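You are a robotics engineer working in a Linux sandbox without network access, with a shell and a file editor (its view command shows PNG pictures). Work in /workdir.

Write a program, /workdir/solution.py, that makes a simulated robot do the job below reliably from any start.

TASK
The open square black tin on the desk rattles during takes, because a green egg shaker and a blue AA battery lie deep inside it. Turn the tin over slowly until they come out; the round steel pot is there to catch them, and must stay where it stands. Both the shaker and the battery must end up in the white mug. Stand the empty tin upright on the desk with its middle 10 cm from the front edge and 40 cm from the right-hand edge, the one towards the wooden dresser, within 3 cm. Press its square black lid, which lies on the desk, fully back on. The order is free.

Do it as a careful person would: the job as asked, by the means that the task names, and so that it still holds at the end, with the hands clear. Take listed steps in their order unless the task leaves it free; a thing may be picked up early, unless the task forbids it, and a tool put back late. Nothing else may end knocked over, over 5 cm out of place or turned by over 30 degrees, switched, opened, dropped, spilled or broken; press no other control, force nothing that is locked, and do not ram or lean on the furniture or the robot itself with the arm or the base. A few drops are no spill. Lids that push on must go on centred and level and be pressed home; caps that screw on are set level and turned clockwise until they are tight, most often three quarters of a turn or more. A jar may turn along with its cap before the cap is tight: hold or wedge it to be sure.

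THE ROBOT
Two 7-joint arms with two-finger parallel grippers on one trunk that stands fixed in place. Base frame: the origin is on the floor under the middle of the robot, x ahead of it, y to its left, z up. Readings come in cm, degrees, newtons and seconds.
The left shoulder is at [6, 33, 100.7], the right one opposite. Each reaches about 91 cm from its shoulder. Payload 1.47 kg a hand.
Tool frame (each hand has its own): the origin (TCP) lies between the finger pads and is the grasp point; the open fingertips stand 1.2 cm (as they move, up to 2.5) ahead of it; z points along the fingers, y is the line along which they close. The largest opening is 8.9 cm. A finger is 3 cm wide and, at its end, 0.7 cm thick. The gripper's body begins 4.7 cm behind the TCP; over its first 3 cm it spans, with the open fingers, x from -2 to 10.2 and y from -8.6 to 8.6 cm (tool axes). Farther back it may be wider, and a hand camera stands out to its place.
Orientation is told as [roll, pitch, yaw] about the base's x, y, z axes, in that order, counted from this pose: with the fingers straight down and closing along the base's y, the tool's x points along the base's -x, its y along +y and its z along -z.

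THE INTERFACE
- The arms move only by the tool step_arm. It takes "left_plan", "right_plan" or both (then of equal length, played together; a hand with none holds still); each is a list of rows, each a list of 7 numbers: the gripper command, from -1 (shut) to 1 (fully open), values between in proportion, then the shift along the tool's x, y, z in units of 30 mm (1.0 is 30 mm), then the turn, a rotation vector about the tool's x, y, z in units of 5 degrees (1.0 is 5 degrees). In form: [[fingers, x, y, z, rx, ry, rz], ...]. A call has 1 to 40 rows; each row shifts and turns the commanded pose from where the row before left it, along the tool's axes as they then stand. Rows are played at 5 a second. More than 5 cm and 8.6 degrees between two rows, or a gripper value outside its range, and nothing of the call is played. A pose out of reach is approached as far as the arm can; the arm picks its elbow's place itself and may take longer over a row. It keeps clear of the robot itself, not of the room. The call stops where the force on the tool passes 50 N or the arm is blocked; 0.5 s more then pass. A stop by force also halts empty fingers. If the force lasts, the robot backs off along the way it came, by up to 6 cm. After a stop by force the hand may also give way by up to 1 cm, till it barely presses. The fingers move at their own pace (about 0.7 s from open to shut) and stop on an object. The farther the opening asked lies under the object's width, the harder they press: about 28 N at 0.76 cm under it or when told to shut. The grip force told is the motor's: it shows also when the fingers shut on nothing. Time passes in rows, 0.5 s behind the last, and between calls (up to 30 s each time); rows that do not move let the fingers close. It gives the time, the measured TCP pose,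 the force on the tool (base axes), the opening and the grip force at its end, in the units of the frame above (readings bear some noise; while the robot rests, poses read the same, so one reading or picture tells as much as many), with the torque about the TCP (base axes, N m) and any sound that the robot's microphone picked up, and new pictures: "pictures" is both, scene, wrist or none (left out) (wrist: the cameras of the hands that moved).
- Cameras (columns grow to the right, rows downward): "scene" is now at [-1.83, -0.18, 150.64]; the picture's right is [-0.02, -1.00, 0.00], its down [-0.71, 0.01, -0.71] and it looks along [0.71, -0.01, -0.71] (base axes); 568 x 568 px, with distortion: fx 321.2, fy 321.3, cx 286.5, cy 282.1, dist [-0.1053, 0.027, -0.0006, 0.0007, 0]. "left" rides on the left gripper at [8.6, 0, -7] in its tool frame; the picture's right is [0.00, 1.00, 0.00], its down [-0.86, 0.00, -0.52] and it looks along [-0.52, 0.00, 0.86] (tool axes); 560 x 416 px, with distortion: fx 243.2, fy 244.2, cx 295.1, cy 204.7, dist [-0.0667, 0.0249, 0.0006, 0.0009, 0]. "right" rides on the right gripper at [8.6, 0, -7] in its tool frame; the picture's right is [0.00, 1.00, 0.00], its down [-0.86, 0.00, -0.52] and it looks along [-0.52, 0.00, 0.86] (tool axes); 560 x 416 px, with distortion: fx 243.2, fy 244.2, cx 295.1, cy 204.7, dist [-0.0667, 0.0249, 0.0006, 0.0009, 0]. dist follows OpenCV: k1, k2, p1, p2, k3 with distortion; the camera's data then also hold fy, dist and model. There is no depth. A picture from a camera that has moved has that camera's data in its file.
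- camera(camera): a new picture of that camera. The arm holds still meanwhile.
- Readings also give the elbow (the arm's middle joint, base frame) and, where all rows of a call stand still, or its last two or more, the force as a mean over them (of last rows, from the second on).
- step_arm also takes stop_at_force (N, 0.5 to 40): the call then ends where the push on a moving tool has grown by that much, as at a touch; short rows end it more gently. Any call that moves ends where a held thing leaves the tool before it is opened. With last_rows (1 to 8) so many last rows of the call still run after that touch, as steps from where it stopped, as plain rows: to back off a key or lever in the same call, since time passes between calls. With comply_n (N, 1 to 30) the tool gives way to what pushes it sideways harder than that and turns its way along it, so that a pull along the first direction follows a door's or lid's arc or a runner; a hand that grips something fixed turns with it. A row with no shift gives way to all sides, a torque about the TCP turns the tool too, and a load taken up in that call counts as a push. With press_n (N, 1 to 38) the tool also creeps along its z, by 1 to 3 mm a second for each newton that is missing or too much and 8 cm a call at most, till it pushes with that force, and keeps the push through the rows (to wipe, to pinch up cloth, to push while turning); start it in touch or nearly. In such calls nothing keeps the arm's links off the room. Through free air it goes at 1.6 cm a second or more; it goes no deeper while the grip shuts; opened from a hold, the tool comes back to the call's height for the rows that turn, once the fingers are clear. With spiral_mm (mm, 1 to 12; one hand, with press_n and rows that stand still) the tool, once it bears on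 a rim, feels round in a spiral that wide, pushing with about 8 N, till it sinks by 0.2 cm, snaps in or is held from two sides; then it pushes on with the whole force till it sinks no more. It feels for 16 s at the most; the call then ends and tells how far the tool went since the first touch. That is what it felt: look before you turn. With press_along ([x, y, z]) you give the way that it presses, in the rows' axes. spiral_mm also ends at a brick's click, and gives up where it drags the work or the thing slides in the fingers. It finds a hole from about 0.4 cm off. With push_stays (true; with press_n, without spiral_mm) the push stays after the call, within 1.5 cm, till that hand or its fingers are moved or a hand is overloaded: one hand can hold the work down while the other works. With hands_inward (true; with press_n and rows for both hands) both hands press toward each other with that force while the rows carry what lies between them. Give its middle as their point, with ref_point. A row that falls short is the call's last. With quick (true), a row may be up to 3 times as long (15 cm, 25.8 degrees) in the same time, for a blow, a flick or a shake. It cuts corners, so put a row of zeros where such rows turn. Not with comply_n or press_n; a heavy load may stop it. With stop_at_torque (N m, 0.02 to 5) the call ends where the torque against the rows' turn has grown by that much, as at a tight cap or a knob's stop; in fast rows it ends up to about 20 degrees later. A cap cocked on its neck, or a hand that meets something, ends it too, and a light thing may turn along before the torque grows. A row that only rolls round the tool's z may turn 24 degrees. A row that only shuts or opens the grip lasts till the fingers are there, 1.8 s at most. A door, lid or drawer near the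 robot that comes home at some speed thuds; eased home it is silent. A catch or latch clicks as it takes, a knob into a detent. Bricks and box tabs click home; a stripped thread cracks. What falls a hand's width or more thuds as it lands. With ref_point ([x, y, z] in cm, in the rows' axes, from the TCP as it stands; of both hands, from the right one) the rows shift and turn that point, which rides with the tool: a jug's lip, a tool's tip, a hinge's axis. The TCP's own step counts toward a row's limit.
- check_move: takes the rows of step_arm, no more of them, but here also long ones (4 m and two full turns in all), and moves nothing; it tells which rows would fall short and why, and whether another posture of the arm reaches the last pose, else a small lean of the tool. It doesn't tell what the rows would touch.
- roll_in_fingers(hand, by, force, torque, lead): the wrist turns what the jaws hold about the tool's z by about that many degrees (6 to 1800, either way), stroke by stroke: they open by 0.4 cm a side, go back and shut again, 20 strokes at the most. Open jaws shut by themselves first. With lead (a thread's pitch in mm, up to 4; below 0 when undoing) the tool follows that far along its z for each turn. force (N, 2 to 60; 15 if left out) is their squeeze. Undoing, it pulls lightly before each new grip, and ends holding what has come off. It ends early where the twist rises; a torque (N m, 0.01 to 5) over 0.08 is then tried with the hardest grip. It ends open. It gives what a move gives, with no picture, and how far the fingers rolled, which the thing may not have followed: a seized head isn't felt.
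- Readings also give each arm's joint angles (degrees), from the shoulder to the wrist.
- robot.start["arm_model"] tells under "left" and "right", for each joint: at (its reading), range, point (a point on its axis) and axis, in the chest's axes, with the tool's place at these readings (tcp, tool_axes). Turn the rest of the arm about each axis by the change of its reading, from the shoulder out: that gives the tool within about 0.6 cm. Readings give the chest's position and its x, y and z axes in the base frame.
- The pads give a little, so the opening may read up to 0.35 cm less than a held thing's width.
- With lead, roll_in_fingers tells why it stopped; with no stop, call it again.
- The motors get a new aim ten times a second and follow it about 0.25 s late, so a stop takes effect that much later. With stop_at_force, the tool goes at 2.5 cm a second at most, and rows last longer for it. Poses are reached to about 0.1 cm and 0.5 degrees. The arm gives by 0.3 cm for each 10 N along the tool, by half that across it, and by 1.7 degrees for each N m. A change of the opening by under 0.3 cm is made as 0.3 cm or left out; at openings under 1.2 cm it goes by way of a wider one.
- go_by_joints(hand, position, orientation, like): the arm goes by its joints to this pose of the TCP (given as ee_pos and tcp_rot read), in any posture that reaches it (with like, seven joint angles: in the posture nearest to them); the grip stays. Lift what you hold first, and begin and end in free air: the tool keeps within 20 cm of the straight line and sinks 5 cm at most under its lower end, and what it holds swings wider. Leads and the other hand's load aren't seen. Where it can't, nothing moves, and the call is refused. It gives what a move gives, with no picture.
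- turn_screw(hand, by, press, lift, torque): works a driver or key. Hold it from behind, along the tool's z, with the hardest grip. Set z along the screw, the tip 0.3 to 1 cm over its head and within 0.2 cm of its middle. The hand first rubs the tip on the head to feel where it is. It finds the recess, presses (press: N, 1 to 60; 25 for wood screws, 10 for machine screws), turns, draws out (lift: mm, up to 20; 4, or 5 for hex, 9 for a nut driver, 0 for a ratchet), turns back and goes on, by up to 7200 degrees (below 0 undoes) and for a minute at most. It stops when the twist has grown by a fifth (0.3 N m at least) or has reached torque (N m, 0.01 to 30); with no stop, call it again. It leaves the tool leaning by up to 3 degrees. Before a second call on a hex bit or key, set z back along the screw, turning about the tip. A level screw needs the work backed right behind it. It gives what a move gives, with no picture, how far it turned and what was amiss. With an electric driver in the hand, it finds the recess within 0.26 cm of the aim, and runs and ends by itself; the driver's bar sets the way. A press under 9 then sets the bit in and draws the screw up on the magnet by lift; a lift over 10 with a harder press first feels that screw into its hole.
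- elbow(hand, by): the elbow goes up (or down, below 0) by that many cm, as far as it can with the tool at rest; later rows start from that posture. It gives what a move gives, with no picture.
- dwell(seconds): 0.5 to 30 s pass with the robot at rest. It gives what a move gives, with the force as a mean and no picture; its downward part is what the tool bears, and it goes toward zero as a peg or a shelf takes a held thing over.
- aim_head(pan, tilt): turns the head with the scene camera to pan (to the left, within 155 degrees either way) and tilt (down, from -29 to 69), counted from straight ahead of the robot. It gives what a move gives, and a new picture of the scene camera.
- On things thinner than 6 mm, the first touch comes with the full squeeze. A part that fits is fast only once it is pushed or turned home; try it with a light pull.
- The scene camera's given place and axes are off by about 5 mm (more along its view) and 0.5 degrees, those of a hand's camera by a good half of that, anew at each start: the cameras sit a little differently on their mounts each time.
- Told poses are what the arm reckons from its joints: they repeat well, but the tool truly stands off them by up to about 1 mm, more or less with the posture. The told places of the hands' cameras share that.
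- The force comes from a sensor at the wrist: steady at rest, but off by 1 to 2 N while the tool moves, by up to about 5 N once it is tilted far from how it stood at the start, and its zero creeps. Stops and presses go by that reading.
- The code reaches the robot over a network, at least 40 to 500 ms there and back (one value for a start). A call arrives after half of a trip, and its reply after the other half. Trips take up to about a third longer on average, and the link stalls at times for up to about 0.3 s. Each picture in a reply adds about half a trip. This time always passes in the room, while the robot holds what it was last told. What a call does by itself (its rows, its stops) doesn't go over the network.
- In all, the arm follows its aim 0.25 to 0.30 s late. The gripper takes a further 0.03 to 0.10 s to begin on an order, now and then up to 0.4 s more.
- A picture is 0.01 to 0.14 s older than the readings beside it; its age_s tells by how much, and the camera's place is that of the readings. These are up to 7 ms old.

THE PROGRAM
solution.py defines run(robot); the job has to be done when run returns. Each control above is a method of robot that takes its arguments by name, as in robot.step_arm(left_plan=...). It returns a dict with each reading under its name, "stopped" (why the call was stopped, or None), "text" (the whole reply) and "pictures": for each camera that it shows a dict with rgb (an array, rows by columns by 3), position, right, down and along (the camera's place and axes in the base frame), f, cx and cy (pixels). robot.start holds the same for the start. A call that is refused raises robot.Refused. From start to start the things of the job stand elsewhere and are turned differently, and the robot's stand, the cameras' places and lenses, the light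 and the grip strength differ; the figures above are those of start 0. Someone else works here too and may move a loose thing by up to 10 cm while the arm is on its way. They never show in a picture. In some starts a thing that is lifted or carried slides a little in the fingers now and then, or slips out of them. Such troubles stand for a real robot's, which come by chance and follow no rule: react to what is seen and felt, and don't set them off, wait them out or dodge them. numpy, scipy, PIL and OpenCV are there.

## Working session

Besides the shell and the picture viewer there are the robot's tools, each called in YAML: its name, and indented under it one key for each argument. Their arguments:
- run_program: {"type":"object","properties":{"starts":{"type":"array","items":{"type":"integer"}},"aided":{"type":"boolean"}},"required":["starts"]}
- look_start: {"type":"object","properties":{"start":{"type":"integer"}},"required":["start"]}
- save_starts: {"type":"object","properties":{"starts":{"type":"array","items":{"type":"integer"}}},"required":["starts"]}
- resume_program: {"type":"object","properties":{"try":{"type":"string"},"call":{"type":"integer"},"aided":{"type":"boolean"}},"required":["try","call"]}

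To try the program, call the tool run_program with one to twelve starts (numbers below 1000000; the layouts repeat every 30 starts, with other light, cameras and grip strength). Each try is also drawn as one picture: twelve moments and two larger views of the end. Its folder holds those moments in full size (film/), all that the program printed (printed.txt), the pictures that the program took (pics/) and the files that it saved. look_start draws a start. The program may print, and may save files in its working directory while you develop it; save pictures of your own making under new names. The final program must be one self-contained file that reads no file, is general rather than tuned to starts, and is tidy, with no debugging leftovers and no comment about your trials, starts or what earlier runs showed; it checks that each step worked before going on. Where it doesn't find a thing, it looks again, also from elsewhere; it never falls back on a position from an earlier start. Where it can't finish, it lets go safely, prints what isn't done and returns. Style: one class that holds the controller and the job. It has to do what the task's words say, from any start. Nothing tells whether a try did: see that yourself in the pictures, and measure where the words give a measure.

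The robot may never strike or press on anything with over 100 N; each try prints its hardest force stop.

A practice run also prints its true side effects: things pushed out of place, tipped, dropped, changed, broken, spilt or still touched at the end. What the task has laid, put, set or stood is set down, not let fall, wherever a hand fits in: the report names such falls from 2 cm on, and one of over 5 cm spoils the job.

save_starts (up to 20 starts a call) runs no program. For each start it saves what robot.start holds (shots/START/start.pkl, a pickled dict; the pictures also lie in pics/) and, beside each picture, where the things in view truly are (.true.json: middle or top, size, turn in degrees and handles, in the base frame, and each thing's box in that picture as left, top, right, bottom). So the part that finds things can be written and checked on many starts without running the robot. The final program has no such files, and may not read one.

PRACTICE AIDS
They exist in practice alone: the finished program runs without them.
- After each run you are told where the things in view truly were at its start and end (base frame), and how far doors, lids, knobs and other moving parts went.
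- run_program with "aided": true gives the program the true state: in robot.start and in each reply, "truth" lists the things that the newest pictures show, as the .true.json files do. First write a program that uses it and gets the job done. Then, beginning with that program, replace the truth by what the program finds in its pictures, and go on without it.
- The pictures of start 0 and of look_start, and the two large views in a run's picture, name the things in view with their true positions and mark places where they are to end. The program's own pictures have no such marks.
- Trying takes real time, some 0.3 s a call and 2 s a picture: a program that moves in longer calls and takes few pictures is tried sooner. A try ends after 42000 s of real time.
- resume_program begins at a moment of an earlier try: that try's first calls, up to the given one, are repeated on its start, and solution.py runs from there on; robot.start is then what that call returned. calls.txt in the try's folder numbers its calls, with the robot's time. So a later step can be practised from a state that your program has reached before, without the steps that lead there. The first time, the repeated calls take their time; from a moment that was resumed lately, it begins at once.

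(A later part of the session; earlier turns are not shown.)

```bash
cd /workdir; wc -l main.py; sed -n 1,360p main.py
```

```text
1046 main.py
"""Pour a tin out into a pot, move its contents to a mug, then place and close the tin.

Lengths are in cm, angles in degrees and forces in N, all in the robot's base frame.
"""
import itertools

import cv2
import numpy as np
from scipy import ndimage, optimize
from scipy.spatial.transform import Rotation

DESK = 76.0
TIN_TOP, TIN_WIDTH = DESK + 11.3, 7.4
LID_TOP, LID_WIDTH = DESK + 1.8, 8.2
CLOSED_TOP = TIN_TOP + 0.3
POT_TOP, POT_FLOOR, POT_INSIDE = DESK + 7.6, DESK + 0.35, 5.9
MUG_TOP = DESK + 9.5
RADIUS = {'shaker': 2.15, 'battery': 0.71}
# Opening, most and least depth of the fingertips past the middle, and how askew the fingers may close.
GRASPS = {'shaker': (5.0, 0.8, 0.3, 18), 'battery': (2.0, 0.5, 0.1, 0)}
SQUARE_GRIPS = {'tin': (TIN_WIDTH, TIN_TOP - 1.3), 'lid': (LID_WIDTH, LID_TOP + 0.12),
                'closed tin': (LID_WIDTH, CLOSED_TOP - 0.4)}
ENDS = {'shaker': (0.0, 1.1), 'battery': (-1.8, 1.8)}
GOAL_FROM_FRONT, GOAL_FROM_RIGHT = 10.0, 40.0

# Height of each thing's top outline, and its contours as (half length, half width, corner radius).
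OUTLINES = {
    'pot': (POT_TOP, [(6.18, 6.18, 6.18)]),
    'mug': (MUG_TOP, [(3.87, 3.87, 3.87)]),
    'tin': (TIN_TOP, [(3.63, 3.63, 1.45)]),
    'lid': (LID_TOP, [(3.75, 3.75, 1.5), (3.25, 3.25, 1.05)]),
    'closed tin': (CLOSED_TOP, [(3.75, 3.75, 1.5), (3.25, 3.25, 1.05)]),
}
FOOT = {'pot': 6.2, 'mug': 3.9, 'tin': 3.7, 'lid': 3.8, 'closed tin': 3.8}
SURE = {'pot': 0.5, 'mug': 0.5, 'tin': 0.55, 'lid': 0.41, 'closed tin': 0.33}
BATTERY_SURE = 0.36

OPEN = 8.9
SHOULDER = {'left': np.array([6.0, 33.0, 100.7]), 'right': np.array([6.0, -33.0, 100.7])}
CAMERA = np.array([8.6, 0.0, -7.0])
UP = np.array([0.0, 0.0, 1.0])
TRAVEL = TIN_TOP + 6.5
SWAP_PLACE = np.array([54.0, -12.0, 100.0])
POURING_POSTURE = [10, -10, 22, 144, -129, 42, 148]
REACHING_POSTURE = [70, 0, -42, 117, 0, 52, 28]


class Trouble(Exception):
    """A step did not work."""


def turn(axis, degrees):
    if isinstance(axis, str):
        axis = np.eye(3)['xyz'.index(axis)]
    axis = np.asarray(axis, float)
    return Rotation.from_rotvec(axis / np.linalg.norm(axis) * np.radians(degrees)).as_matrix()


def fingers_down(yaw, forward=0.0):
    """Tool axes with the fingers down; at yaw 180 the camera is on the far side and `forward` raises it."""
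    return turn('z', yaw) @ turn('y', forward) @ np.diag([-1.0, 1.0, -1.0])


def wrap(angle, period):
    return (angle + period / 2) % period - period / 2


def heading(degrees):
    return np.array([np.cos(np.radians(degrees)), np.sin(np.radians(degrees))])


def bearing(vector):
    return np.degrees(np.arctan2(vector[1], vector[0]))


def spin(points, degrees):
    c, s = heading(degrees)
    return points @ np.array([[c, s], [-s, c]])


def project(view, points):
    d = np.asarray(points, float) - view['position']
    depth = np.maximum(d @ view['along'], 1e-3)
    x, y = d @ view['right'] / depth, d @ view['down'] / depth
    k1, k2, p1, p2, k3 = view['dist']
    r = np.minimum(x * x + y * y, 4.0)
    s = 1 + r * (k1 + r * (k2 + r * k3))
    u = x * s + 2 * p1 * x * y + p2 * (r + 2 * x * x)
    v = y * s + p1 * (r + 2 * y * y) + 2 * p2 * x * y
    return np.stack([view['f'] * u + view['cx'], view['fy'] * v + view['cy']], -1)


def flatten(view, z, centre, half, cell):
    """The picture as it falls on a level plane: colours, where it is seen, and each cell's x, y."""
    ticks = [c + cell * np.arange(-round(h / cell), round(h / cell) + 1)
             for c, h in zip(centre, np.broadcast_to(half, 2))]
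    grid = np.stack(np.meshgrid(*ticks, indexing='ij'), -1)
    uv = project(view, np.dstack([grid, np.full(grid.shape[:2], z)])).astype(np.float32)
    seen = ((uv > 2) & (uv < np.array(view['rgb'].shape[1::-1]) - 3)).all(-1)
    image = cv2.remap(view['rgb'].astype(np.float32), uv[..., 0], uv[..., 1], cv2.INTER_CUBIC,
                      borderMode=cv2.BORDER_REPLICATE)
    return np.maximum(image, 0), seen, grid


def edge_field(image, seen, spread):
    """Edge directions as doubled angles, of length near 1 wherever an edge stands out of the grain."""
    a, b = np.gradient(cv2.GaussianBlur(np.sqrt(image + 8), (0, 0), 0.9), axis=(0, 1))
    power = (a * a + b * b).sum(-1)
    grain = 3 * np.median(power[seen]) + 1e-6 if seen.any() else 1.0
    field = np.dstack([(a * a - b * b).sum(-1), (2 * a * b).sum(-1)]) * (seen / (power + grain))[..., None]
    return cv2.GaussianBlur(field.astype(np.float32), (0, 0), spread)


def contour(rings, count=96):
    """Evenly spaced points of rounded rectangles, and the angles of their normals."""
    t = np.linspace(0, 2 * np.pi, 721) + 1e-4
    way = np.stack([np.cos(t), np.sin(t)], -1)
    points, normals = [], []
    for a, b, r in rings:
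        ring = np.sign(way) * [a - r, b - r] + r * way
        run = np.r_[0, np.cumsum(np.linalg.norm(np.diff(ring, axis=0), axis=1))]
        at = (np.arange(count) + 0.5) / count * run[-1]
        points.append(np.stack([np.interp(at, run, ring[:, k]) for k in (0, 1)], -1))
        normals.append(np.interp(at, run, t))
    return np.concatenate(points), np.concatenate(normals)


def match_everywhere(field, shape, yaws, cell):
    """How well the shape lies on the edges, for each yaw and cell."""
    points, normals = shape
    half = int(np.linalg.norm(points, axis=1).max() / cell) + 2
    scores = []
    for yaw in yaws:
        cells = tuple(np.rint(spin(points, yaw) / cell).astype(int).T + half)
        score = 0
        for k, part in enumerate((np.cos, np.sin)):
            kernel = np.zeros((2 * half + 1,) * 2, np.float32)
            np.add.at(kernel, cells, part(2 * (normals + np.radians(yaw))) / len(normals))
            score = score + cv2.filter2D(field[..., k].copy(), -1, kernel, borderType=cv2.BORDER_CONSTANT)
        scores.append(score)
    return np.array(scores)


def match_finely(view, z, shape, place, free_size=False):
    """Refine (x, y, yaw), and if asked the size, of a shape on a level plane; gives score and those four."""
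    points, normals = shape
    cell = 0.06
    image, seen, grid = flatten(view, z, place[:2], np.linalg.norm(points, axis=1).max() + 2, cell)
    best = np.r_[place[:3], 1.0]

    def misfit(p):
        at = ((spin(points, p[2]) * (p[3] if free_size else 1) + p[:2] - grid[0, 0]) / cell).T
        angle = 2 * (normals + np.radians(p[2]))
        return -np.mean(sum(ndimage.map_coordinates(field[..., k], at, order=1) * part(angle)
                            for k, part in enumerate((np.cos, np.sin))))

    for spread in (4.0, 1.8):
        field = edge_field(image, seen, spread)
        simplex = best + np.r_[np.zeros((1, 4)), np.diag([0.15, 0.15, 2, 0.02])]
        best = optimize.minimize(misfit, best, method='Nelder-Mead',
                                 options=dict(initial_simplex=simplex, xatol=0.004, fatol=1e-4)).x
    return -misfit(best), best


def cylinder_match(view, field, middles, axes, half_length=2.48, radius=0.7):
    """How well the outlines of cylinders lie on a picture's edges."""
    sight = middles - view['position']
    side = np.cross(axes, sight)
    length = np.linalg.norm(side, axis=1, keepdims=True) + 1e-9
    side /= length
    lengthwise = length[:, 0] / np.linalg.norm(sight, axis=1)
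    outward = np.cross(side, axes) * np.where((axes * sight).sum(1, keepdims=True) < 0, 1, -1)
    marks = [(middles + t * axes + k * radius * side, axes, lengthwise)
             for t in np.linspace(-2.2, 2.2, 8) for k in (-1, 1)]
    for end, (c, s) in itertools.product((-1, 1), map(heading, (-40, 0, 40))):
        marks.append((middles + end * half_length * axes + radius * (s * side + c * end * outward),
                      c * side - s * end * outward, np.full(len(axes), 0.8)))
    points, tangents, weights = map(np.array, zip(*marks))
    at = project(view, points)
    du, dv = np.moveaxis(project(view, points + 0.05 * tangents) - at, -1, 0)
    angle = 2 * np.arctan2(-dv, du)
    agree = sum(ndimage.map_coordinates(field[..., k], [at[..., 1], at[..., 0]], order=1) * part(angle)
                for k, part in enumerate((np.cos, np.sin)))
    return (agree * weights).sum(0) / (weights.sum(0) + 1)


def finger_tip(gap):
    """How far the fingertips stand ahead of the TCP at this opening."""
    return float(np.interp(gap, [0, 3, 4.3, 6, 7.4, 8.9], [2.48, 2.5, 2.38, 2.15, 1.8, 1.25]))


def hand_points(gap):
    """Points on the outside of the gripper and its camera, in the tool frame."""
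    def link(ys, zs):
        return [np.interp(gap, [0, 1.4, 3, 4.3, 6, 7.4, 8.9], v) for v in (ys, zs)]

    pad, tip = gap / 2, finger_tip(gap)
    knuckle = tip - 4.55
    linkage = [(pad + 1.7, knuckle + 0.4),
               link([3.1, 4.0, 4.7, 5.35, 6.1, 6.9, 7.7], [-3.05, -3.0, -3.15, -3.4, -3.7, -4.15, -4.75]),
               link([5.0, 5.6, 6.3, 6.95, 7.5, 8.1, 8.6], [-3.45, -3.7, -3.95, -4.35, -4.85, -5.5, -6.3]),
               link([5.2, 5.88, 6.6, 7.15, 7.75, 8.2, 8.65], [-3.85, -4.15, -4.55, -4.9, -5.4, -6.0, -6.7]),
               link([5.0, 5.35, 5.45, 5.5, 5.5, 5.5, 5.5], [-5.0, -5.3, -6.0, -6.8, -7.4, -8.0, -8.4])]
    profiles = [([(pad, tip), (pad + 0.7, tip), (pad + 0.7, tip - 3.9)], 1.5),
                ([(pad + 1.35, tip - 0.9), (pad + 1.35, knuckle + 0.6)], 1.1),
                ([(pad + 1.5, knuckle + 0.55), (pad + 1.85, knuckle)], 1.5),
                (linkage, 0.65)]
    points = []
    for corners, half in profiles:
        for a, b in zip(corners, corners[1:]):
            for y, z in np.linspace(a, b, int(np.hypot(*np.subtract(a, b)) / 0.35) + 2):
                points += [(i * half, j * y, z) for i in (-1, 1) for j in (-1, 1)]
    t = np.linspace(0, 2 * np.pi, 20, endpoint=False)
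    box = [np.sign(v) * np.sqrt(np.abs(v)) for v in (np.cos(t), np.sin(t))]
    for z, x, y in ((-4.5, 1.8, 4.2), (-5, 2.2, 4.9), (-5.6, 2.35, 5.25), (-7, 2.5, 5.2), (-9, 2.7, 5.15),
                    (-11, 3.0, 5.0), (-14, 3.2, 4.6)):
        points += list(zip(x * box[0], y * box[1], z + 0 * t))
    mounts = [(5, -9), (5.8, -8), (6.6, -7), (7.4, -6.2), (8.2, -5.5), (9, -4.7), (10.2, -7),
              (-5.5, -7.5), (-4.4, -7.5), (-3.3, -7.5), (-5.5, -11.8)]
    return np.array(points + [(x, y, z) for x, z in mounts for y in (-1.7, 0, 1.7)])


class TinJob:
    def __init__(self, robot):
        self.robot = robot
        self.state = robot.start
        self.opening = {hand: OPEN for hand in SHOULDER}
        self.camera_error = {hand: np.zeros(6) for hand in SHOULDER}
        self.at = {}
        self.front = 0.0
        self.goal = self.gripped = None
        self.room_in_mug, self.blue_in_mug = np.zeros(2), 0.0
        self.snapped = self.poured_again = False
        self.margin = 0.05
        self.last_roll = np.zeros(2)

    def note(self, *words):
        pass

    # ---- moving ----

    def pose(self, hand):
        axes = Rotation.from_euler('xyz', self.state[hand + '_tcp_rot'], degrees=True).as_matrix()
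        return np.array(self.state[hand + '_ee_pos'], float), axes @ fingers_down(0)

    def gap(self, hand):
        return self.state[hand + '_finger_gap']

    def off_by(self, hand, p, R):
        here, axes = self.pose(hand)
        return np.linalg.norm(here - p), np.degrees(Rotation.from_matrix(axes.T @ R).magnitude())

    def rows(self, hand, way, step, swing):
        p, R = self.pose(hand)
        fingers = self.opening[hand] / OPEN * 2 - 1
        rows = []
        for target, axes in way:
            shift, spin_by = np.asarray(target) - p, Rotation.from_matrix(R.T @ axes).as_rotvec()
            count = int(max(np.linalg.norm(shift) / step, np.degrees(np.linalg.norm(spin_by)) / swing)) + 1
            for _ in range(count):
                rows.append([float(v) for v in (fingers, *(R.T @ shift / count / 3),
                                                *(np.degrees(spin_by) / count / 5))])
                R = R @ Rotation.from_rotvec(spin_by / count).as_matrix()
            p = p + shift
        return rows

    def play(self, hand, way, step=3.0, swing=7.0, **options):
        """Send the hand through the poses; gives the reason if it was stopped."""
        rows = self.rows(hand, way, step, swing)
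        for first in range(0, len(rows), 40):
            self.state = self.robot.step_arm(**{hand + '_plan': rows[first:first + 40]}, **options)
            self.snapped |= any(line.startswith('heard') and 'snap' in line for line in self.state['text'].split('\n'))
            if self.state['stopped']:
                break
        return self.state['stopped']

    def move(self, hand, *way, within=0.5, **pace):
        """A move through free air, repeated until the hand is there."""
        for attempt in range(4):
            stopped = self.play(hand, way[-1:] if attempt else way, **pace)
            if stopped:
                raise Trouble(f'the {hand} hand was stopped: {stopped}')
            distance, angle = self.off_by(hand, *way[-1])
            if distance < within and angle < 4 * within:
                return
            if distance > 4 or angle > 12:
                break
        if distance > max(within, 0.5) or angle > 4 * max(within, 0.5):
            raise Trouble(f'the {hand} hand did not reach {np.round(way[-1][0], 1)}')

    def feel(self, hand, p, R, force, step=0.3):
        """Move gently; tells whether something was touched on the way."""
        return bool(self.play(hand, [(p, R)], step=step, stop_at_force=force))

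    def shift(self, hand, by, **pace):
        p, R = self.pose(hand)
        self.move(hand, (p + by, R), **pace)

    def grip(self, hand, opening):
        self.opening[hand] = opening
        self.state = self.robot.step_arm(**{hand + '_plan': [[opening / OPEN * 2 - 1] + [0] * 6]})
        return self.gap(hand)

    @staticmethod
    def spare_reach(hand, p, R):
        to_wrist = p - 24.7 * R[:, 2] - SHOULDER[hand]
        along = to_wrist @ R[:, 2]
        return 64.9 - np.hypot(along, np.linalg.norm(to_wrist - along * R[:, 2]) - 7.6)

    def leaned(self, hand, point, R, standoff=(0, 0, 0), spare=1):
        """A pose that has the point at `standoff` in the tool's axes, leaning only as far as the reach needs."""
        away = np.cross(point - SHOULDER[hand], UP)
        for lean in range(0, 45, 3):
            axes = turn(away, lean) @ R
            if self.spare_reach(hand, point - axes @ standoff, axes) > spare:
                break
        return point - axes @ standoff, axes

    def facing(self, hand, point, yaw, standoff=(0, 0, 0)):
        return self.leaned(hand, point, fingers_down(yaw), standoff, 3)

    def travel(self, hand, p, R, height=TRAVEL, **pace):
        """Up to a safe height, across while turning the way that the wrist allows, and down."""
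        here, axes = self.pose(hand)
        middle = 172 if hand == 'left' else -172
        first, last = [wrap(bearing(a[:, 1]) - 90 - middle, 360) for a in (axes, R)]
        start, end = np.r_[here[:2], max(here[2], height)], np.r_[p[:2], max(p[2], height)]
        way = [self.leaned(hand, start, axes)]
        if abs(last - first) > 100:
            for part in (1 / 3, 2 / 3):
                way.append(self.facing(hand, start + part * (end - start), middle + first + part * (last - first)))
        self.move(hand, *way, self.leaned(hand, end, R), (p, R), **pace)
        # The left elbow is kept high, and the right one inward, away from the guitar.
        _, extension, swivel, *_ = self.state[hand + '_joint angles']
        if abs(swivel) > 45 if hand == 'left' else extension > 25 and -32 < swivel < -8:
            self.state = self.robot.elbow(hand=hand, by=10 if hand == 'left' else -2.5)
            self.move(hand, (p, R), **pace)

    def change_posture(self, p, R, like):
        angles = Rotation.from_matrix(R @ fingers_down(0)).as_euler('xyz', degrees=True)
        self.state = self.robot.go_by_joints(hand='right', position=[float(v) for v in p],
                                             orientation=[float(v) for v in angles], like=like)
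        self.move('right', (p, R))

    def park(self, hand):
        y = 40 if hand == 'left' else -15 if self.goal is None else self.goal[1] - 12
        self.travel(hand, np.array([46.0, y, 104.0]), fingers_down(180))

    # ---- seeing ----

    def look(self, hand):
        view = dict(self.robot.camera(camera=hand)['pictures'][hand])
        view['tool'] = self.pose(hand)[1]
        return self.corrected(view, self.camera_error[hand])

    @staticmethod
    def corrected(view, error):
        """The view with its camera shifted (cm) and turned (degrees) in the tool's axes."""
        twist = Rotation.from_rotvec(view['tool'] @ np.radians(error[3:])).as_matrix()
        axes = {name: twist @ view[name] for name in ('right', 'down', 'along')}
```

```bash
cd /workdir; sed -n 360,720p main.py
```

```text
        axes = {name: twist @ view[name] for name in ('right', 'down', 'along')}
        return {**view, **axes, 'position': view['position'] + view['tool'] @ error[:3]}

    def search(self, name, views, centre, half):
        """The best place for a thing in these views, clear of the other things."""
        z, rings = OUTLINES[name]
        yaws = [0] if name in ('pot', 'mug') else np.arange(-45, 45, 4)
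        cell = 0.08 if name in ('lid', 'closed tin') else 0.2
        total = 0
        for view in views:
            image, seen, grid = flatten(view, z, centre, np.add(half, FOOT[name] + 1), cell)
            scores = match_everywhere(edge_field(image, seen, 0.8 if cell > 0.1 else 1.4), contour(rings), yaws, cell)
            total = total + (ndimage.maximum_filter(scores, (1, 5, 5)) + scores / 4 if len(views) > 1 else scores)
        total[:, grid[..., 0] < self.front] = 0
        for other, place in self.at.items():
            if other != name:
                total[:, np.linalg.norm(grid - place[:2], axis=-1) < FOOT[name] + FOOT[other] - 1] = 0
        k, i, j = np.unravel_index(total.argmax(), total.shape)
        return np.r_[grid[i, j], yaws[k]]

    def measure(self, name, view, centre, half):
        z, rings = OUTLINES[name]
        score, place = match_finely(view, z, contour(rings), self.search(name, [view], centre, half))
        place = np.r_[place[:2], 0 if name in ('pot', 'mug') else wrap(place[2], 90)]
        self.note('see', name, view, score, place)
        return score, place

    def confirm(self, name, hand):
        """Check from where the hand is that a thing is still in its place."""
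        score, place = self.measure(name, self.look(hand), self.at[name][:2], 3)
        if score < 0.55 * SURE[name] or np.linalg.norm(place[:2] - self.at[name][:2]) > 1.2:
            raise Trouble(f'the {name} is no longer where it was')
        return place

    def survey(self):
        """Find all things roughly."""
        R = fingers_down(180, 31)
        self.travel('left', np.array([54.0, 24.0, 108.0]), R)
        self.travel('right', np.array([42.0, -10.0, 112.0]), fingers_down(180))
        self.change_posture(SWAP_PLACE + 8 * UP, R, REACHING_POSTURE)
        views = [self.look(hand) for hand in SHOULDER]
        self.at = {}
        for name in ('pot', 'mug', 'tin'):
            self.at[name] = self.search(name, views, (64, 5), (12, 42))
        self.at['lid'] = self.search('lid', views[1:], self.at['tin'][:2], (12, 25))
        self.note('survey', dict(self.at), 0)

    def find(self, name, hand, yaw=180):
        """Look at a thing from close above; look around if it is not where it was last seen."""
        z = OUTLINES[name][0]
        distance = max(TRAVEL + 1 - z, 8)
        aside = 0 if name == 'lid' else 6 if hand == 'right' and self.opening[hand] == 0 else 4
        last = self.at[name][:2]
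        along_desk = (-20, -6, 8) if hand == 'right' else (42, 28, 14, 0)
        outlooks = [last, last, last + [-3, 7], last + [5, -5]] + [np.array([64.0, y]) for y in along_desk]
        for k, spot in enumerate(outlooks):
            half, higher = 12, 6 if k else 0
            for _ in range(3):
                self.travel(hand, *self.facing(hand, np.r_[spot, z], yaw, (aside, 0, distance + higher)))
                view = self.look(hand)
                score, place = self.measure(name, view, spot, half)
                if score < SURE[name] - 0.07:
                    break
                if np.linalg.norm(place[:2] - spot) < 2 and not higher:
                    if score < SURE[name]:
                        break
                    self.at[name] = place
                    return view
                spot, half, higher = place[:2], 4, 0
        raise Trouble(f'the {name} was not found')

    def calibrate(self, hand, name, yaws):
        """Find how the camera sits on its mount, from one rim seen from several sides."""
        z, rings = OUTLINES[name]
        shape = contour(rings, 48)

        def rim(p):
            return np.c_[spin(shape[0], p[2]) * p[3] + p[:2], np.full(len(shape[0]), z)]

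        def misfit(x):
            parts = [(project(self.corrected(view, x[:6]), rim(np.r_[x[6:], fit[2], 1])) - project(view, rim(fit)))
                     for view, fit in sightings]
            return np.r_[np.ravel(parts) / 7, x[:6] / 0.3 * 0.7]

        for _ in range(3):
            sightings = []
            for yaw in yaws:
                view = self.find(name, hand, yaw)
                sightings.append((view, match_finely(view, z, contour(rings), self.at[name], True)[1]))
            result = optimize.least_squares(misfit, np.r_[np.zeros(6), self.at[name][:2]])
            error = 7 * np.sqrt(np.mean(result.fun[:-6] ** 2))
            self.note('calibrated', hand, result.x, error)
            if error < 1.5 and np.abs(result.x[:6]).max() < 1.2:
                self.camera_error[hand] = result.x[:6]
                self.at[name][:2] = result.x[6:]
                return
            yaws = yaws[::-1]
        raise Trouble(f'the {hand} camera gave no consistent views of the {name}')

    def find_desk_edges(self):
        """The desk is grey-blue; the floor and the dresser beyond its edges are brown."""
        tin = self.at['tin']
        for side, yaw in ((-10, 180), (-13, 200), (-6, 215)):
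            self.travel('right', *self.facing('right', np.array([tin[0] - 5, tin[1] + side, 100.0]), yaw))
            view = self.look('right')
            image, seen, grid = flatten(view, DESK, (62, -35), (20, 32), 0.25)
            warmth = np.where(seen, (image[..., 0] - image[..., 2]) / (image[..., 0] + image[..., 2] + 10), np.nan)
            xs, ys = grid[:, 0, 0], grid[0, :, 1]
            front, front_step = self.strongest_step(warmth[:, np.abs(ys - tin[1] - side) < 16], xs)
            right, right_step = self.strongest_step(warmth[(xs > front + 1) & (xs < front + 14)].T, ys)
            self.note('desk', view, front, right, front_step, right_step)
            if min(front_step, right_step) > 0.08:
                self.front = front
                self.goal = np.array([front + GOAL_FROM_FRONT, right + GOAL_FROM_RIGHT])
                return
        raise Trouble('the edges of the desk were not found')

    @staticmethod
    def strongest_step(warmth, ticks):
        """The row where warmth drops most all along it, and by how much."""
        band = sum(np.roll(warmth, k, 0) - np.roll(warmth, -k, 0) for k in range(1, 5)) / 4
        steps = np.percentile(np.nan_to_num(band[4:-4]), 35, axis=1) if band.size else np.zeros(1)
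        return ticks[4 + steps.argmax()], steps.max()

    def look_down(self, centre, spread=3):
        """Three views with the left camera above a spot."""
        R = fingers_down(180, 20)
        views = []
        for side in (180, 60, -60):
            self.travel('left', np.r_[centre[:2] + spread * heading(side), TRAVEL + 7] - R @ CAMERA, R, height=POT_TOP + 7)
            views.append(self.look('left'))
        return views

    @staticmethod
    def see_shaker(views, centre, within, floor):
        """The middle of the shaker's thick end and the direction to its thin end, or None."""
        cell, z, masks = 0.06, floor + RADIUS['shaker'], []
        for view in views:
            image, seen, grid = flatten(view, z, centre, within + 1, cell)
            r, g, b = np.moveaxis(cv2.GaussianBlur(image, (0, 0), 1.5), -1, 0)
            green = (g - np.maximum(r, (r + b) / 2)) / (g + 10) > 0.1
            masks.append(green & seen & (np.linalg.norm(grid - centre[:2], axis=-1) < within))
        mask = ndimage.binary_opening(ndimage.binary_fill_holes(np.sum(masks, 0) >= 2), iterations=5)
        labels, count = ndimage.label(mask)
        if not count:
            return None
        blob = np.argwhere(labels == np.bincount(labels[mask]).argmax()).astype(np.int32)
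        body = cv2.fillConvexPoly(np.zeros(mask.shape, np.uint8), cv2.convexHull(blob[:, ::-1].copy()), 1)
        if not 9 < body.sum() * cell ** 2 < 28:
            return None
        depth = ndimage.distance_transform_edt(body) * cell
        middle = grid[depth > depth.max() - 0.1].mean(0)
        axis = np.linalg.eigh(np.cov(grid[body > 0].T))[1][:, 1]
        axis *= 1 if axis @ (grid[body > 0].mean(0) - middle) > 0 else -1
        return np.r_[middle, z], np.r_[axis, 0]

    def see_battery(self, views, centre, within, floor):
        """The middle and axis of the battery, lying, standing or leaning on the pot's wall, or None."""
        def placed(guesses):
            x, y, yaw, slope = np.atleast_2d(guesses).T
            axes = np.c_[heading(yaw).T * np.cos(np.radians(slope))[:, None], np.sin(np.radians(slope))]
            return np.c_[x, y, floor + 2.5 * np.abs(axes[:, 2]) + RADIUS['battery'] * np.hypot(*axes[:, :2].T)], axes

        def score(guesses, fields):
            return np.mean([cylinder_match(view, field, *placed(guesses)) for view, field in zip(views, fields)], 0)

        ticks = np.arange(-within, within, 0.25)
        spots = np.array([spot for spot in itertools.product(ticks, ticks) if np.hypot(*spot) < within - 0.7])
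        guesses = [np.c_[spots + centre[:2], np.full((len(spots), 2), pose)]
                   for pose in [(yaw, 0) for yaw in range(0, 180, 7)] + [(0, 90)]]
        for slope in range(25, 90, 8):
            out = POT_INSIDE - 2.5 * np.cos(np.radians(slope)) - RADIUS['battery'] * np.sin(np.radians(slope))
            guesses.append([[*(centre[:2] + out * heading(yaw)), yaw, slope] for yaw in range(0, 360, 3)])
        coarse, fine = [[edge_field(view['rgb'].astype(np.float32), np.ones(view['rgb'].shape[:2], bool), spread)
                         for view in views] for spread in (1.5, 0.8)]
        found = []
        for group in guesses:
            scores = score(group, coarse)
            found.append((scores.max(), np.array(group[scores.argmax()], float)))
        results = []
        for _, guess in sorted(found, key=lambda entry: -entry[0])[:5]:
            steps = np.diag([0.15, 0.15, 4, 4])[:3 if guess[3] == 0 else 4]
            result = optimize.minimize(lambda k: -score(guess + k @ steps, fine)[0], np.zeros(len(steps)),
                                       method='Nelder-Mead',
                                       options=dict(initial_simplex=np.eye(len(steps) + 1, len(steps), -1), xatol=0.05))
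            results.append((-result.fun, guess + result.x @ steps))
        best, guess = max(results, key=lambda entry: entry[0])
        self.note('battery score', best, guess[3])
        return tuple(part[0] for part in placed(guess)) if best > BATTERY_SURE else None

    def see_in_pot(self, item):
        pot = self.at['pot']
        views = self.look_down(pot)
        score, place = self.measure('pot', views[-1], pot[:2], 3)
        if score < SURE['pot'] or np.linalg.norm(place[:2] - pot[:2]) > 1:
            self.find('pot', 'left')
            views = self.look_down(self.at['pot'])
        pot = self.at['pot'] = np.mean([self.measure('pot', view, self.at['pot'][:2], 1)[1] for view in views], 0)
        see = self.see_shaker if item == 'shaker' else self.see_battery
        place = see(views, pot, POT_INSIDE + 0.1, POT_FLOOR)
        self.note('item', item, views, place)
        return place

    def see_on_desk(self, item):
        see = self.see_shaker if item == 'shaker' else self.see_battery
        midway = (self.at['pot'][1] + self.at['mug'][1]) / 2
        for aside in (0, 12, -12, 24, -24):
            spot = np.array([self.front + 9, midway + aside])
            views = self.look_down(spot)
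            place = see(views, spot, 11, DESK)
            self.note('item', item, views, place)
            if place:
                return see(self.look_down(place[0]), place[0], 4, DESK)
        return None

    def see_in_mug(self, item):
        """The shaker shows as green in the mug, and the battery as more blue than there was with the shaker alone."""
        self.find('mug', 'left')
        mug, cell = self.at['mug'][:2], 0.06
        views = self.look_down(mug, 1)
        images, _, grids = zip(*[flatten(view, DESK + 2.7, mug, 3.5, cell) for view in views])
        r, g, b = np.moveaxis(cv2.GaussianBlur(np.mean(images, 0), (0, 0), 2), -1, 0)
        offsets = grids[0] - mug
        radii = np.linalg.norm(offsets, axis=-1)
        green = ((g - 0.7 * r - 0.3 * b) / (g + 10) > 0.04) & (radii < 3.5)
        blue = np.sum(((b - np.maximum(r, g)) / (b + 10) > 0.32) & ~green & (radii < 3)) * cell ** 2
        self.note('in mug', item, green.sum() * cell ** 2, blue)
        self.note('item', 'mug', views, None)
        if item == 'battery':
            return blue > self.blue_in_mug + 1
        room = ndimage.distance_transform_edt(~green) * (radii < 2.3)
        self.room_in_mug, self.blue_in_mug = offsets[np.unravel_index(room.argmax(), room.shape)], blue
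        return green.sum() * cell ** 2 > 4

    # ---- pouring ----

    def holding(self, hand, width, what):
        if abs(self.gap(hand) - width) > 0.65:
            raise Trouble(f'the {what} is not in the fingers')

    def close_on(self, width, what):
        if abs(self.grip('right', 0) - width) > 0.45:
            self.grip('right', OPEN)
            raise Trouble(f'the fingers did not close on the {what}')

    def pour(self):
        self.find('pot', 'left')
        self.travel('left', *self.facing('left', np.r_[self.at['pot'][:2] + [-4, 24], 104.0], 270))
        self.find('tin', 'right')
        if abs(self.at['tin'][2]) > 12 or self.at['pot'][1] - self.at['tin'][1] < 13.5:
            self.stand('tin', self.free_spot(15.5, 9))
        tin = self.at['tin']
        self.travel('right', SWAP_PLACE, fingers_down(180, 15))
        self.change_posture(SWAP_PLACE, fingers_down(180, 15), REACHING_POSTURE)
        self.change_posture(SWAP_PLACE, fingers_down(180, 78), POURING_POSTURE)
        R = fingers_down(180 + tin[2], 78)
        ahead = np.r_[heading(tin[2]), 0]
        grasp = np.r_[tin[:2], TIN_TOP - 3.8] - 0.8 * ahead
        before = grasp - 7 * ahead + 1.5 * UP
        try:
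            self.move('right', (before - 3 * ahead + 6 * UP, R), (before, R), within=0.2)
            self.confirm('tin', 'right')
            if self.feel('right', grasp, R, 4, step=0.6):
                raise Trouble('the fingers met something beside the tin')
            self.close_on(TIN_WIDTH, 'tin')
            self.tip_out(grasp, R)
        finally:
            self.grip('right', OPEN)
            back = np.r_[before[:2], max(before[2], self.pose('right')[0][2])]
            self.move('right', (back, R), (back - 3 * ahead + 6 * UP, R), (SWAP_PLACE, fingers_down(180, 78)))
            self.change_posture(SWAP_PLACE, fingers_down(180, 15), REACHING_POSTURE)
        self.park('right')

    def tip_out(self, grasp, R):
        """Turn the held tin over about its lip above the pot, and stand it back where it was."""
        def tipped(angle, beside, above):
            roll = turn('x', -angle)
            lip = np.r_[self.at['pot'][:2] + [-0.7, beside], POT_TOP + above]
            return lip + roll @ [-0.8, -TIN_WIDTH / 2, -3.8], roll @ fingers_down(180, 78)

        way_back = [(grasp + 8 * UP, R)]
        try:
            self.move('right', *way_back, step=1)
            self.holding('right', TIN_WIDTH, 'tin')
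            self.note('held', self.look('right'))
            way_back[:0] = [tipped(15, -8, 11.4)]
            self.move('right', way_back[0], tipped(35, -5.5, 10), tipped(60, -3, 6), step=1.5, swing=4)
            way_back[:0] = [tipped(45, -6, 10.4)]
            self.holding('right', TIN_WIDTH, 'tin')
            self.note('held', self.look('right'))
            self.confirm('pot', 'left')
            way_back[:0] = [tipped(90, -4, 7)]
            self.move('right', tipped(75, -2.3, 4.7), tipped(90, -2.3, 3.3), tipped(105, -2.3, 2.3),
                      tipped(120, -2.3, 2.1), step=1, swing=1.2)
            self.move('right', tipped(135, -2.3, 3.5), step=1, swing=2)
            way_back[:0] = [tipped(125, -2.3, 5.5)]
            self.holding('right', TIN_WIDTH, 'tin')
            self.note('held', self.look('right'))
        finally:
            self.move('right', *way_back, step=1.5, swing=5)
            self.note('held', self.look('right'))
            if self.gap('right') > TIN_WIDTH / 2:
                self.feel('right', grasp - UP, R, 4, step=0.4)

    # ---- from the pot to the mug ----

    def in_pot(self, point):
        return np.linalg.norm(point[:2] - self.at['pot'][:2]) < POT_INSIDE

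    def clearance(self, points, in_pot):
        """How far sets of points stay from the pot, the tin and the mug; negative if they are too low."""
        z = points[..., 2]
        r = np.linalg.norm(points[..., :2] - self.at['pot'][:2], axis=-1)
        inside, above = POT_INSIDE - 0.05 - r, z - POT_TOP
        if in_pot:
            room = np.where((inside > 0) & (above > 0), np.hypot(inside, above), np.maximum(inside, above))
            room = np.where(inside < -1.5, above + 1.5, room)
        else:
            room = np.maximum(r - FOOT['pot'] - 0.2, above)
        for name, radius in (('tin', 5.3), ('mug', 8.0 if in_pot else 4.4)):
            beside = np.linalg.norm(points[..., :2] - self.at[name][:2], axis=-1) - radius
            room = np.minimum(room, np.maximum(beside, z - OUTLINES[name][0] - 0.7))
        return np.where((z > (POT_FLOOR if in_pot else DESK)).all(-1), room.min(-1), -1)

    def leanings(self, point, yaws, roll_limit, pitch_limit):
        """Tool axes for the left hand at a point: (yaw, roll, pitch, axes) within its wrist's range and its reach."""
        for yaw, roll, pitch in itertools.product(yaws, range(-roll_limit, roll_limit + 1, 2),
                                                  range(-pitch_limit, pitch_limit + 1, 6)):
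            R = turn('z', yaw) @ turn('x', roll) @ turn('y', pitch) @ fingers_down(0)
            if 30 < yaw % 360 < 315 and R[2, 2] < -0.8 and self.spare_reach('left', point - 2.3 * R[:, 2] + 7.5 * UP, R) > 1.2:
                yield yaw, roll, pitch, R

    def plan_grasp(self, item, middle, axis):
        """The pose whose fingertips get deepest past the thing's middle without touching anything, or None."""
        gap, deepest, least, skew = GRASPS[item]
        point, steep = middle + axis * axis[2], abs(axis[2])
        hand, bites = hand_points(gap), np.arange(deepest + steep, least + 0.4 * steep - 0.01, -0.05)
        lie = bearing(axis if steep < 0.97 else middle - self.at['pot'])
        skew += round(25 * steep ** 6)
        yaws = [lie + side + by for by in {0, -skew, skew} for side in (0, 180)]
        best_worth, best = -np.inf, None
        for yaw, roll, pitch, R in self.leanings(point, yaws, 6 if steep > 0.3 else 28, 36):
            for slide in (0, -0.5, 0.5, -1, 1) + ((-1.3, 1.3) if steep > 0.9 else ()):
                cost = 0.004 * (abs(roll) + abs(pitch) + abs(wrap(yaw - lie, 180)))
                cost += 0.1 * abs(slide) + (abs(slide) > 1)
                if bites[0] + 0.45 - cost < best_worth:
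                    continue
                places = point + np.r_[heading(yaw), 0] * slide + np.outer(bites - finger_tip(gap), R[:, 2])
                room = self.clearance(places[:, None] + hand @ R.T, self.in_pot(middle))
                worth = np.where(room > self.margin, bites + 1.5 * np.minimum(room, 0.3) - cost, -np.inf)
                if worth.max() > best_worth:
                    best_worth, best = worth.max(), (places[worth.argmax()], R, bites[worth.argmax()], slide)
        self.last_plan = best
        return best and best[:2]

    def pick(self, item, middle, axis, p, R):
        """Take the thing and lift it out; gives the middles of its two round ends in the tool frame."""
        self.grip('left', GRASPS[item][0])
        self.travel('left', p + 7.5 * UP, R, height=POT_TOP + 7.5, within=0.15)
        if not self.feel('left', p + 2.5 * UP, R, 4, step=0.5):
            self.feel('left', p, R, 3)
```

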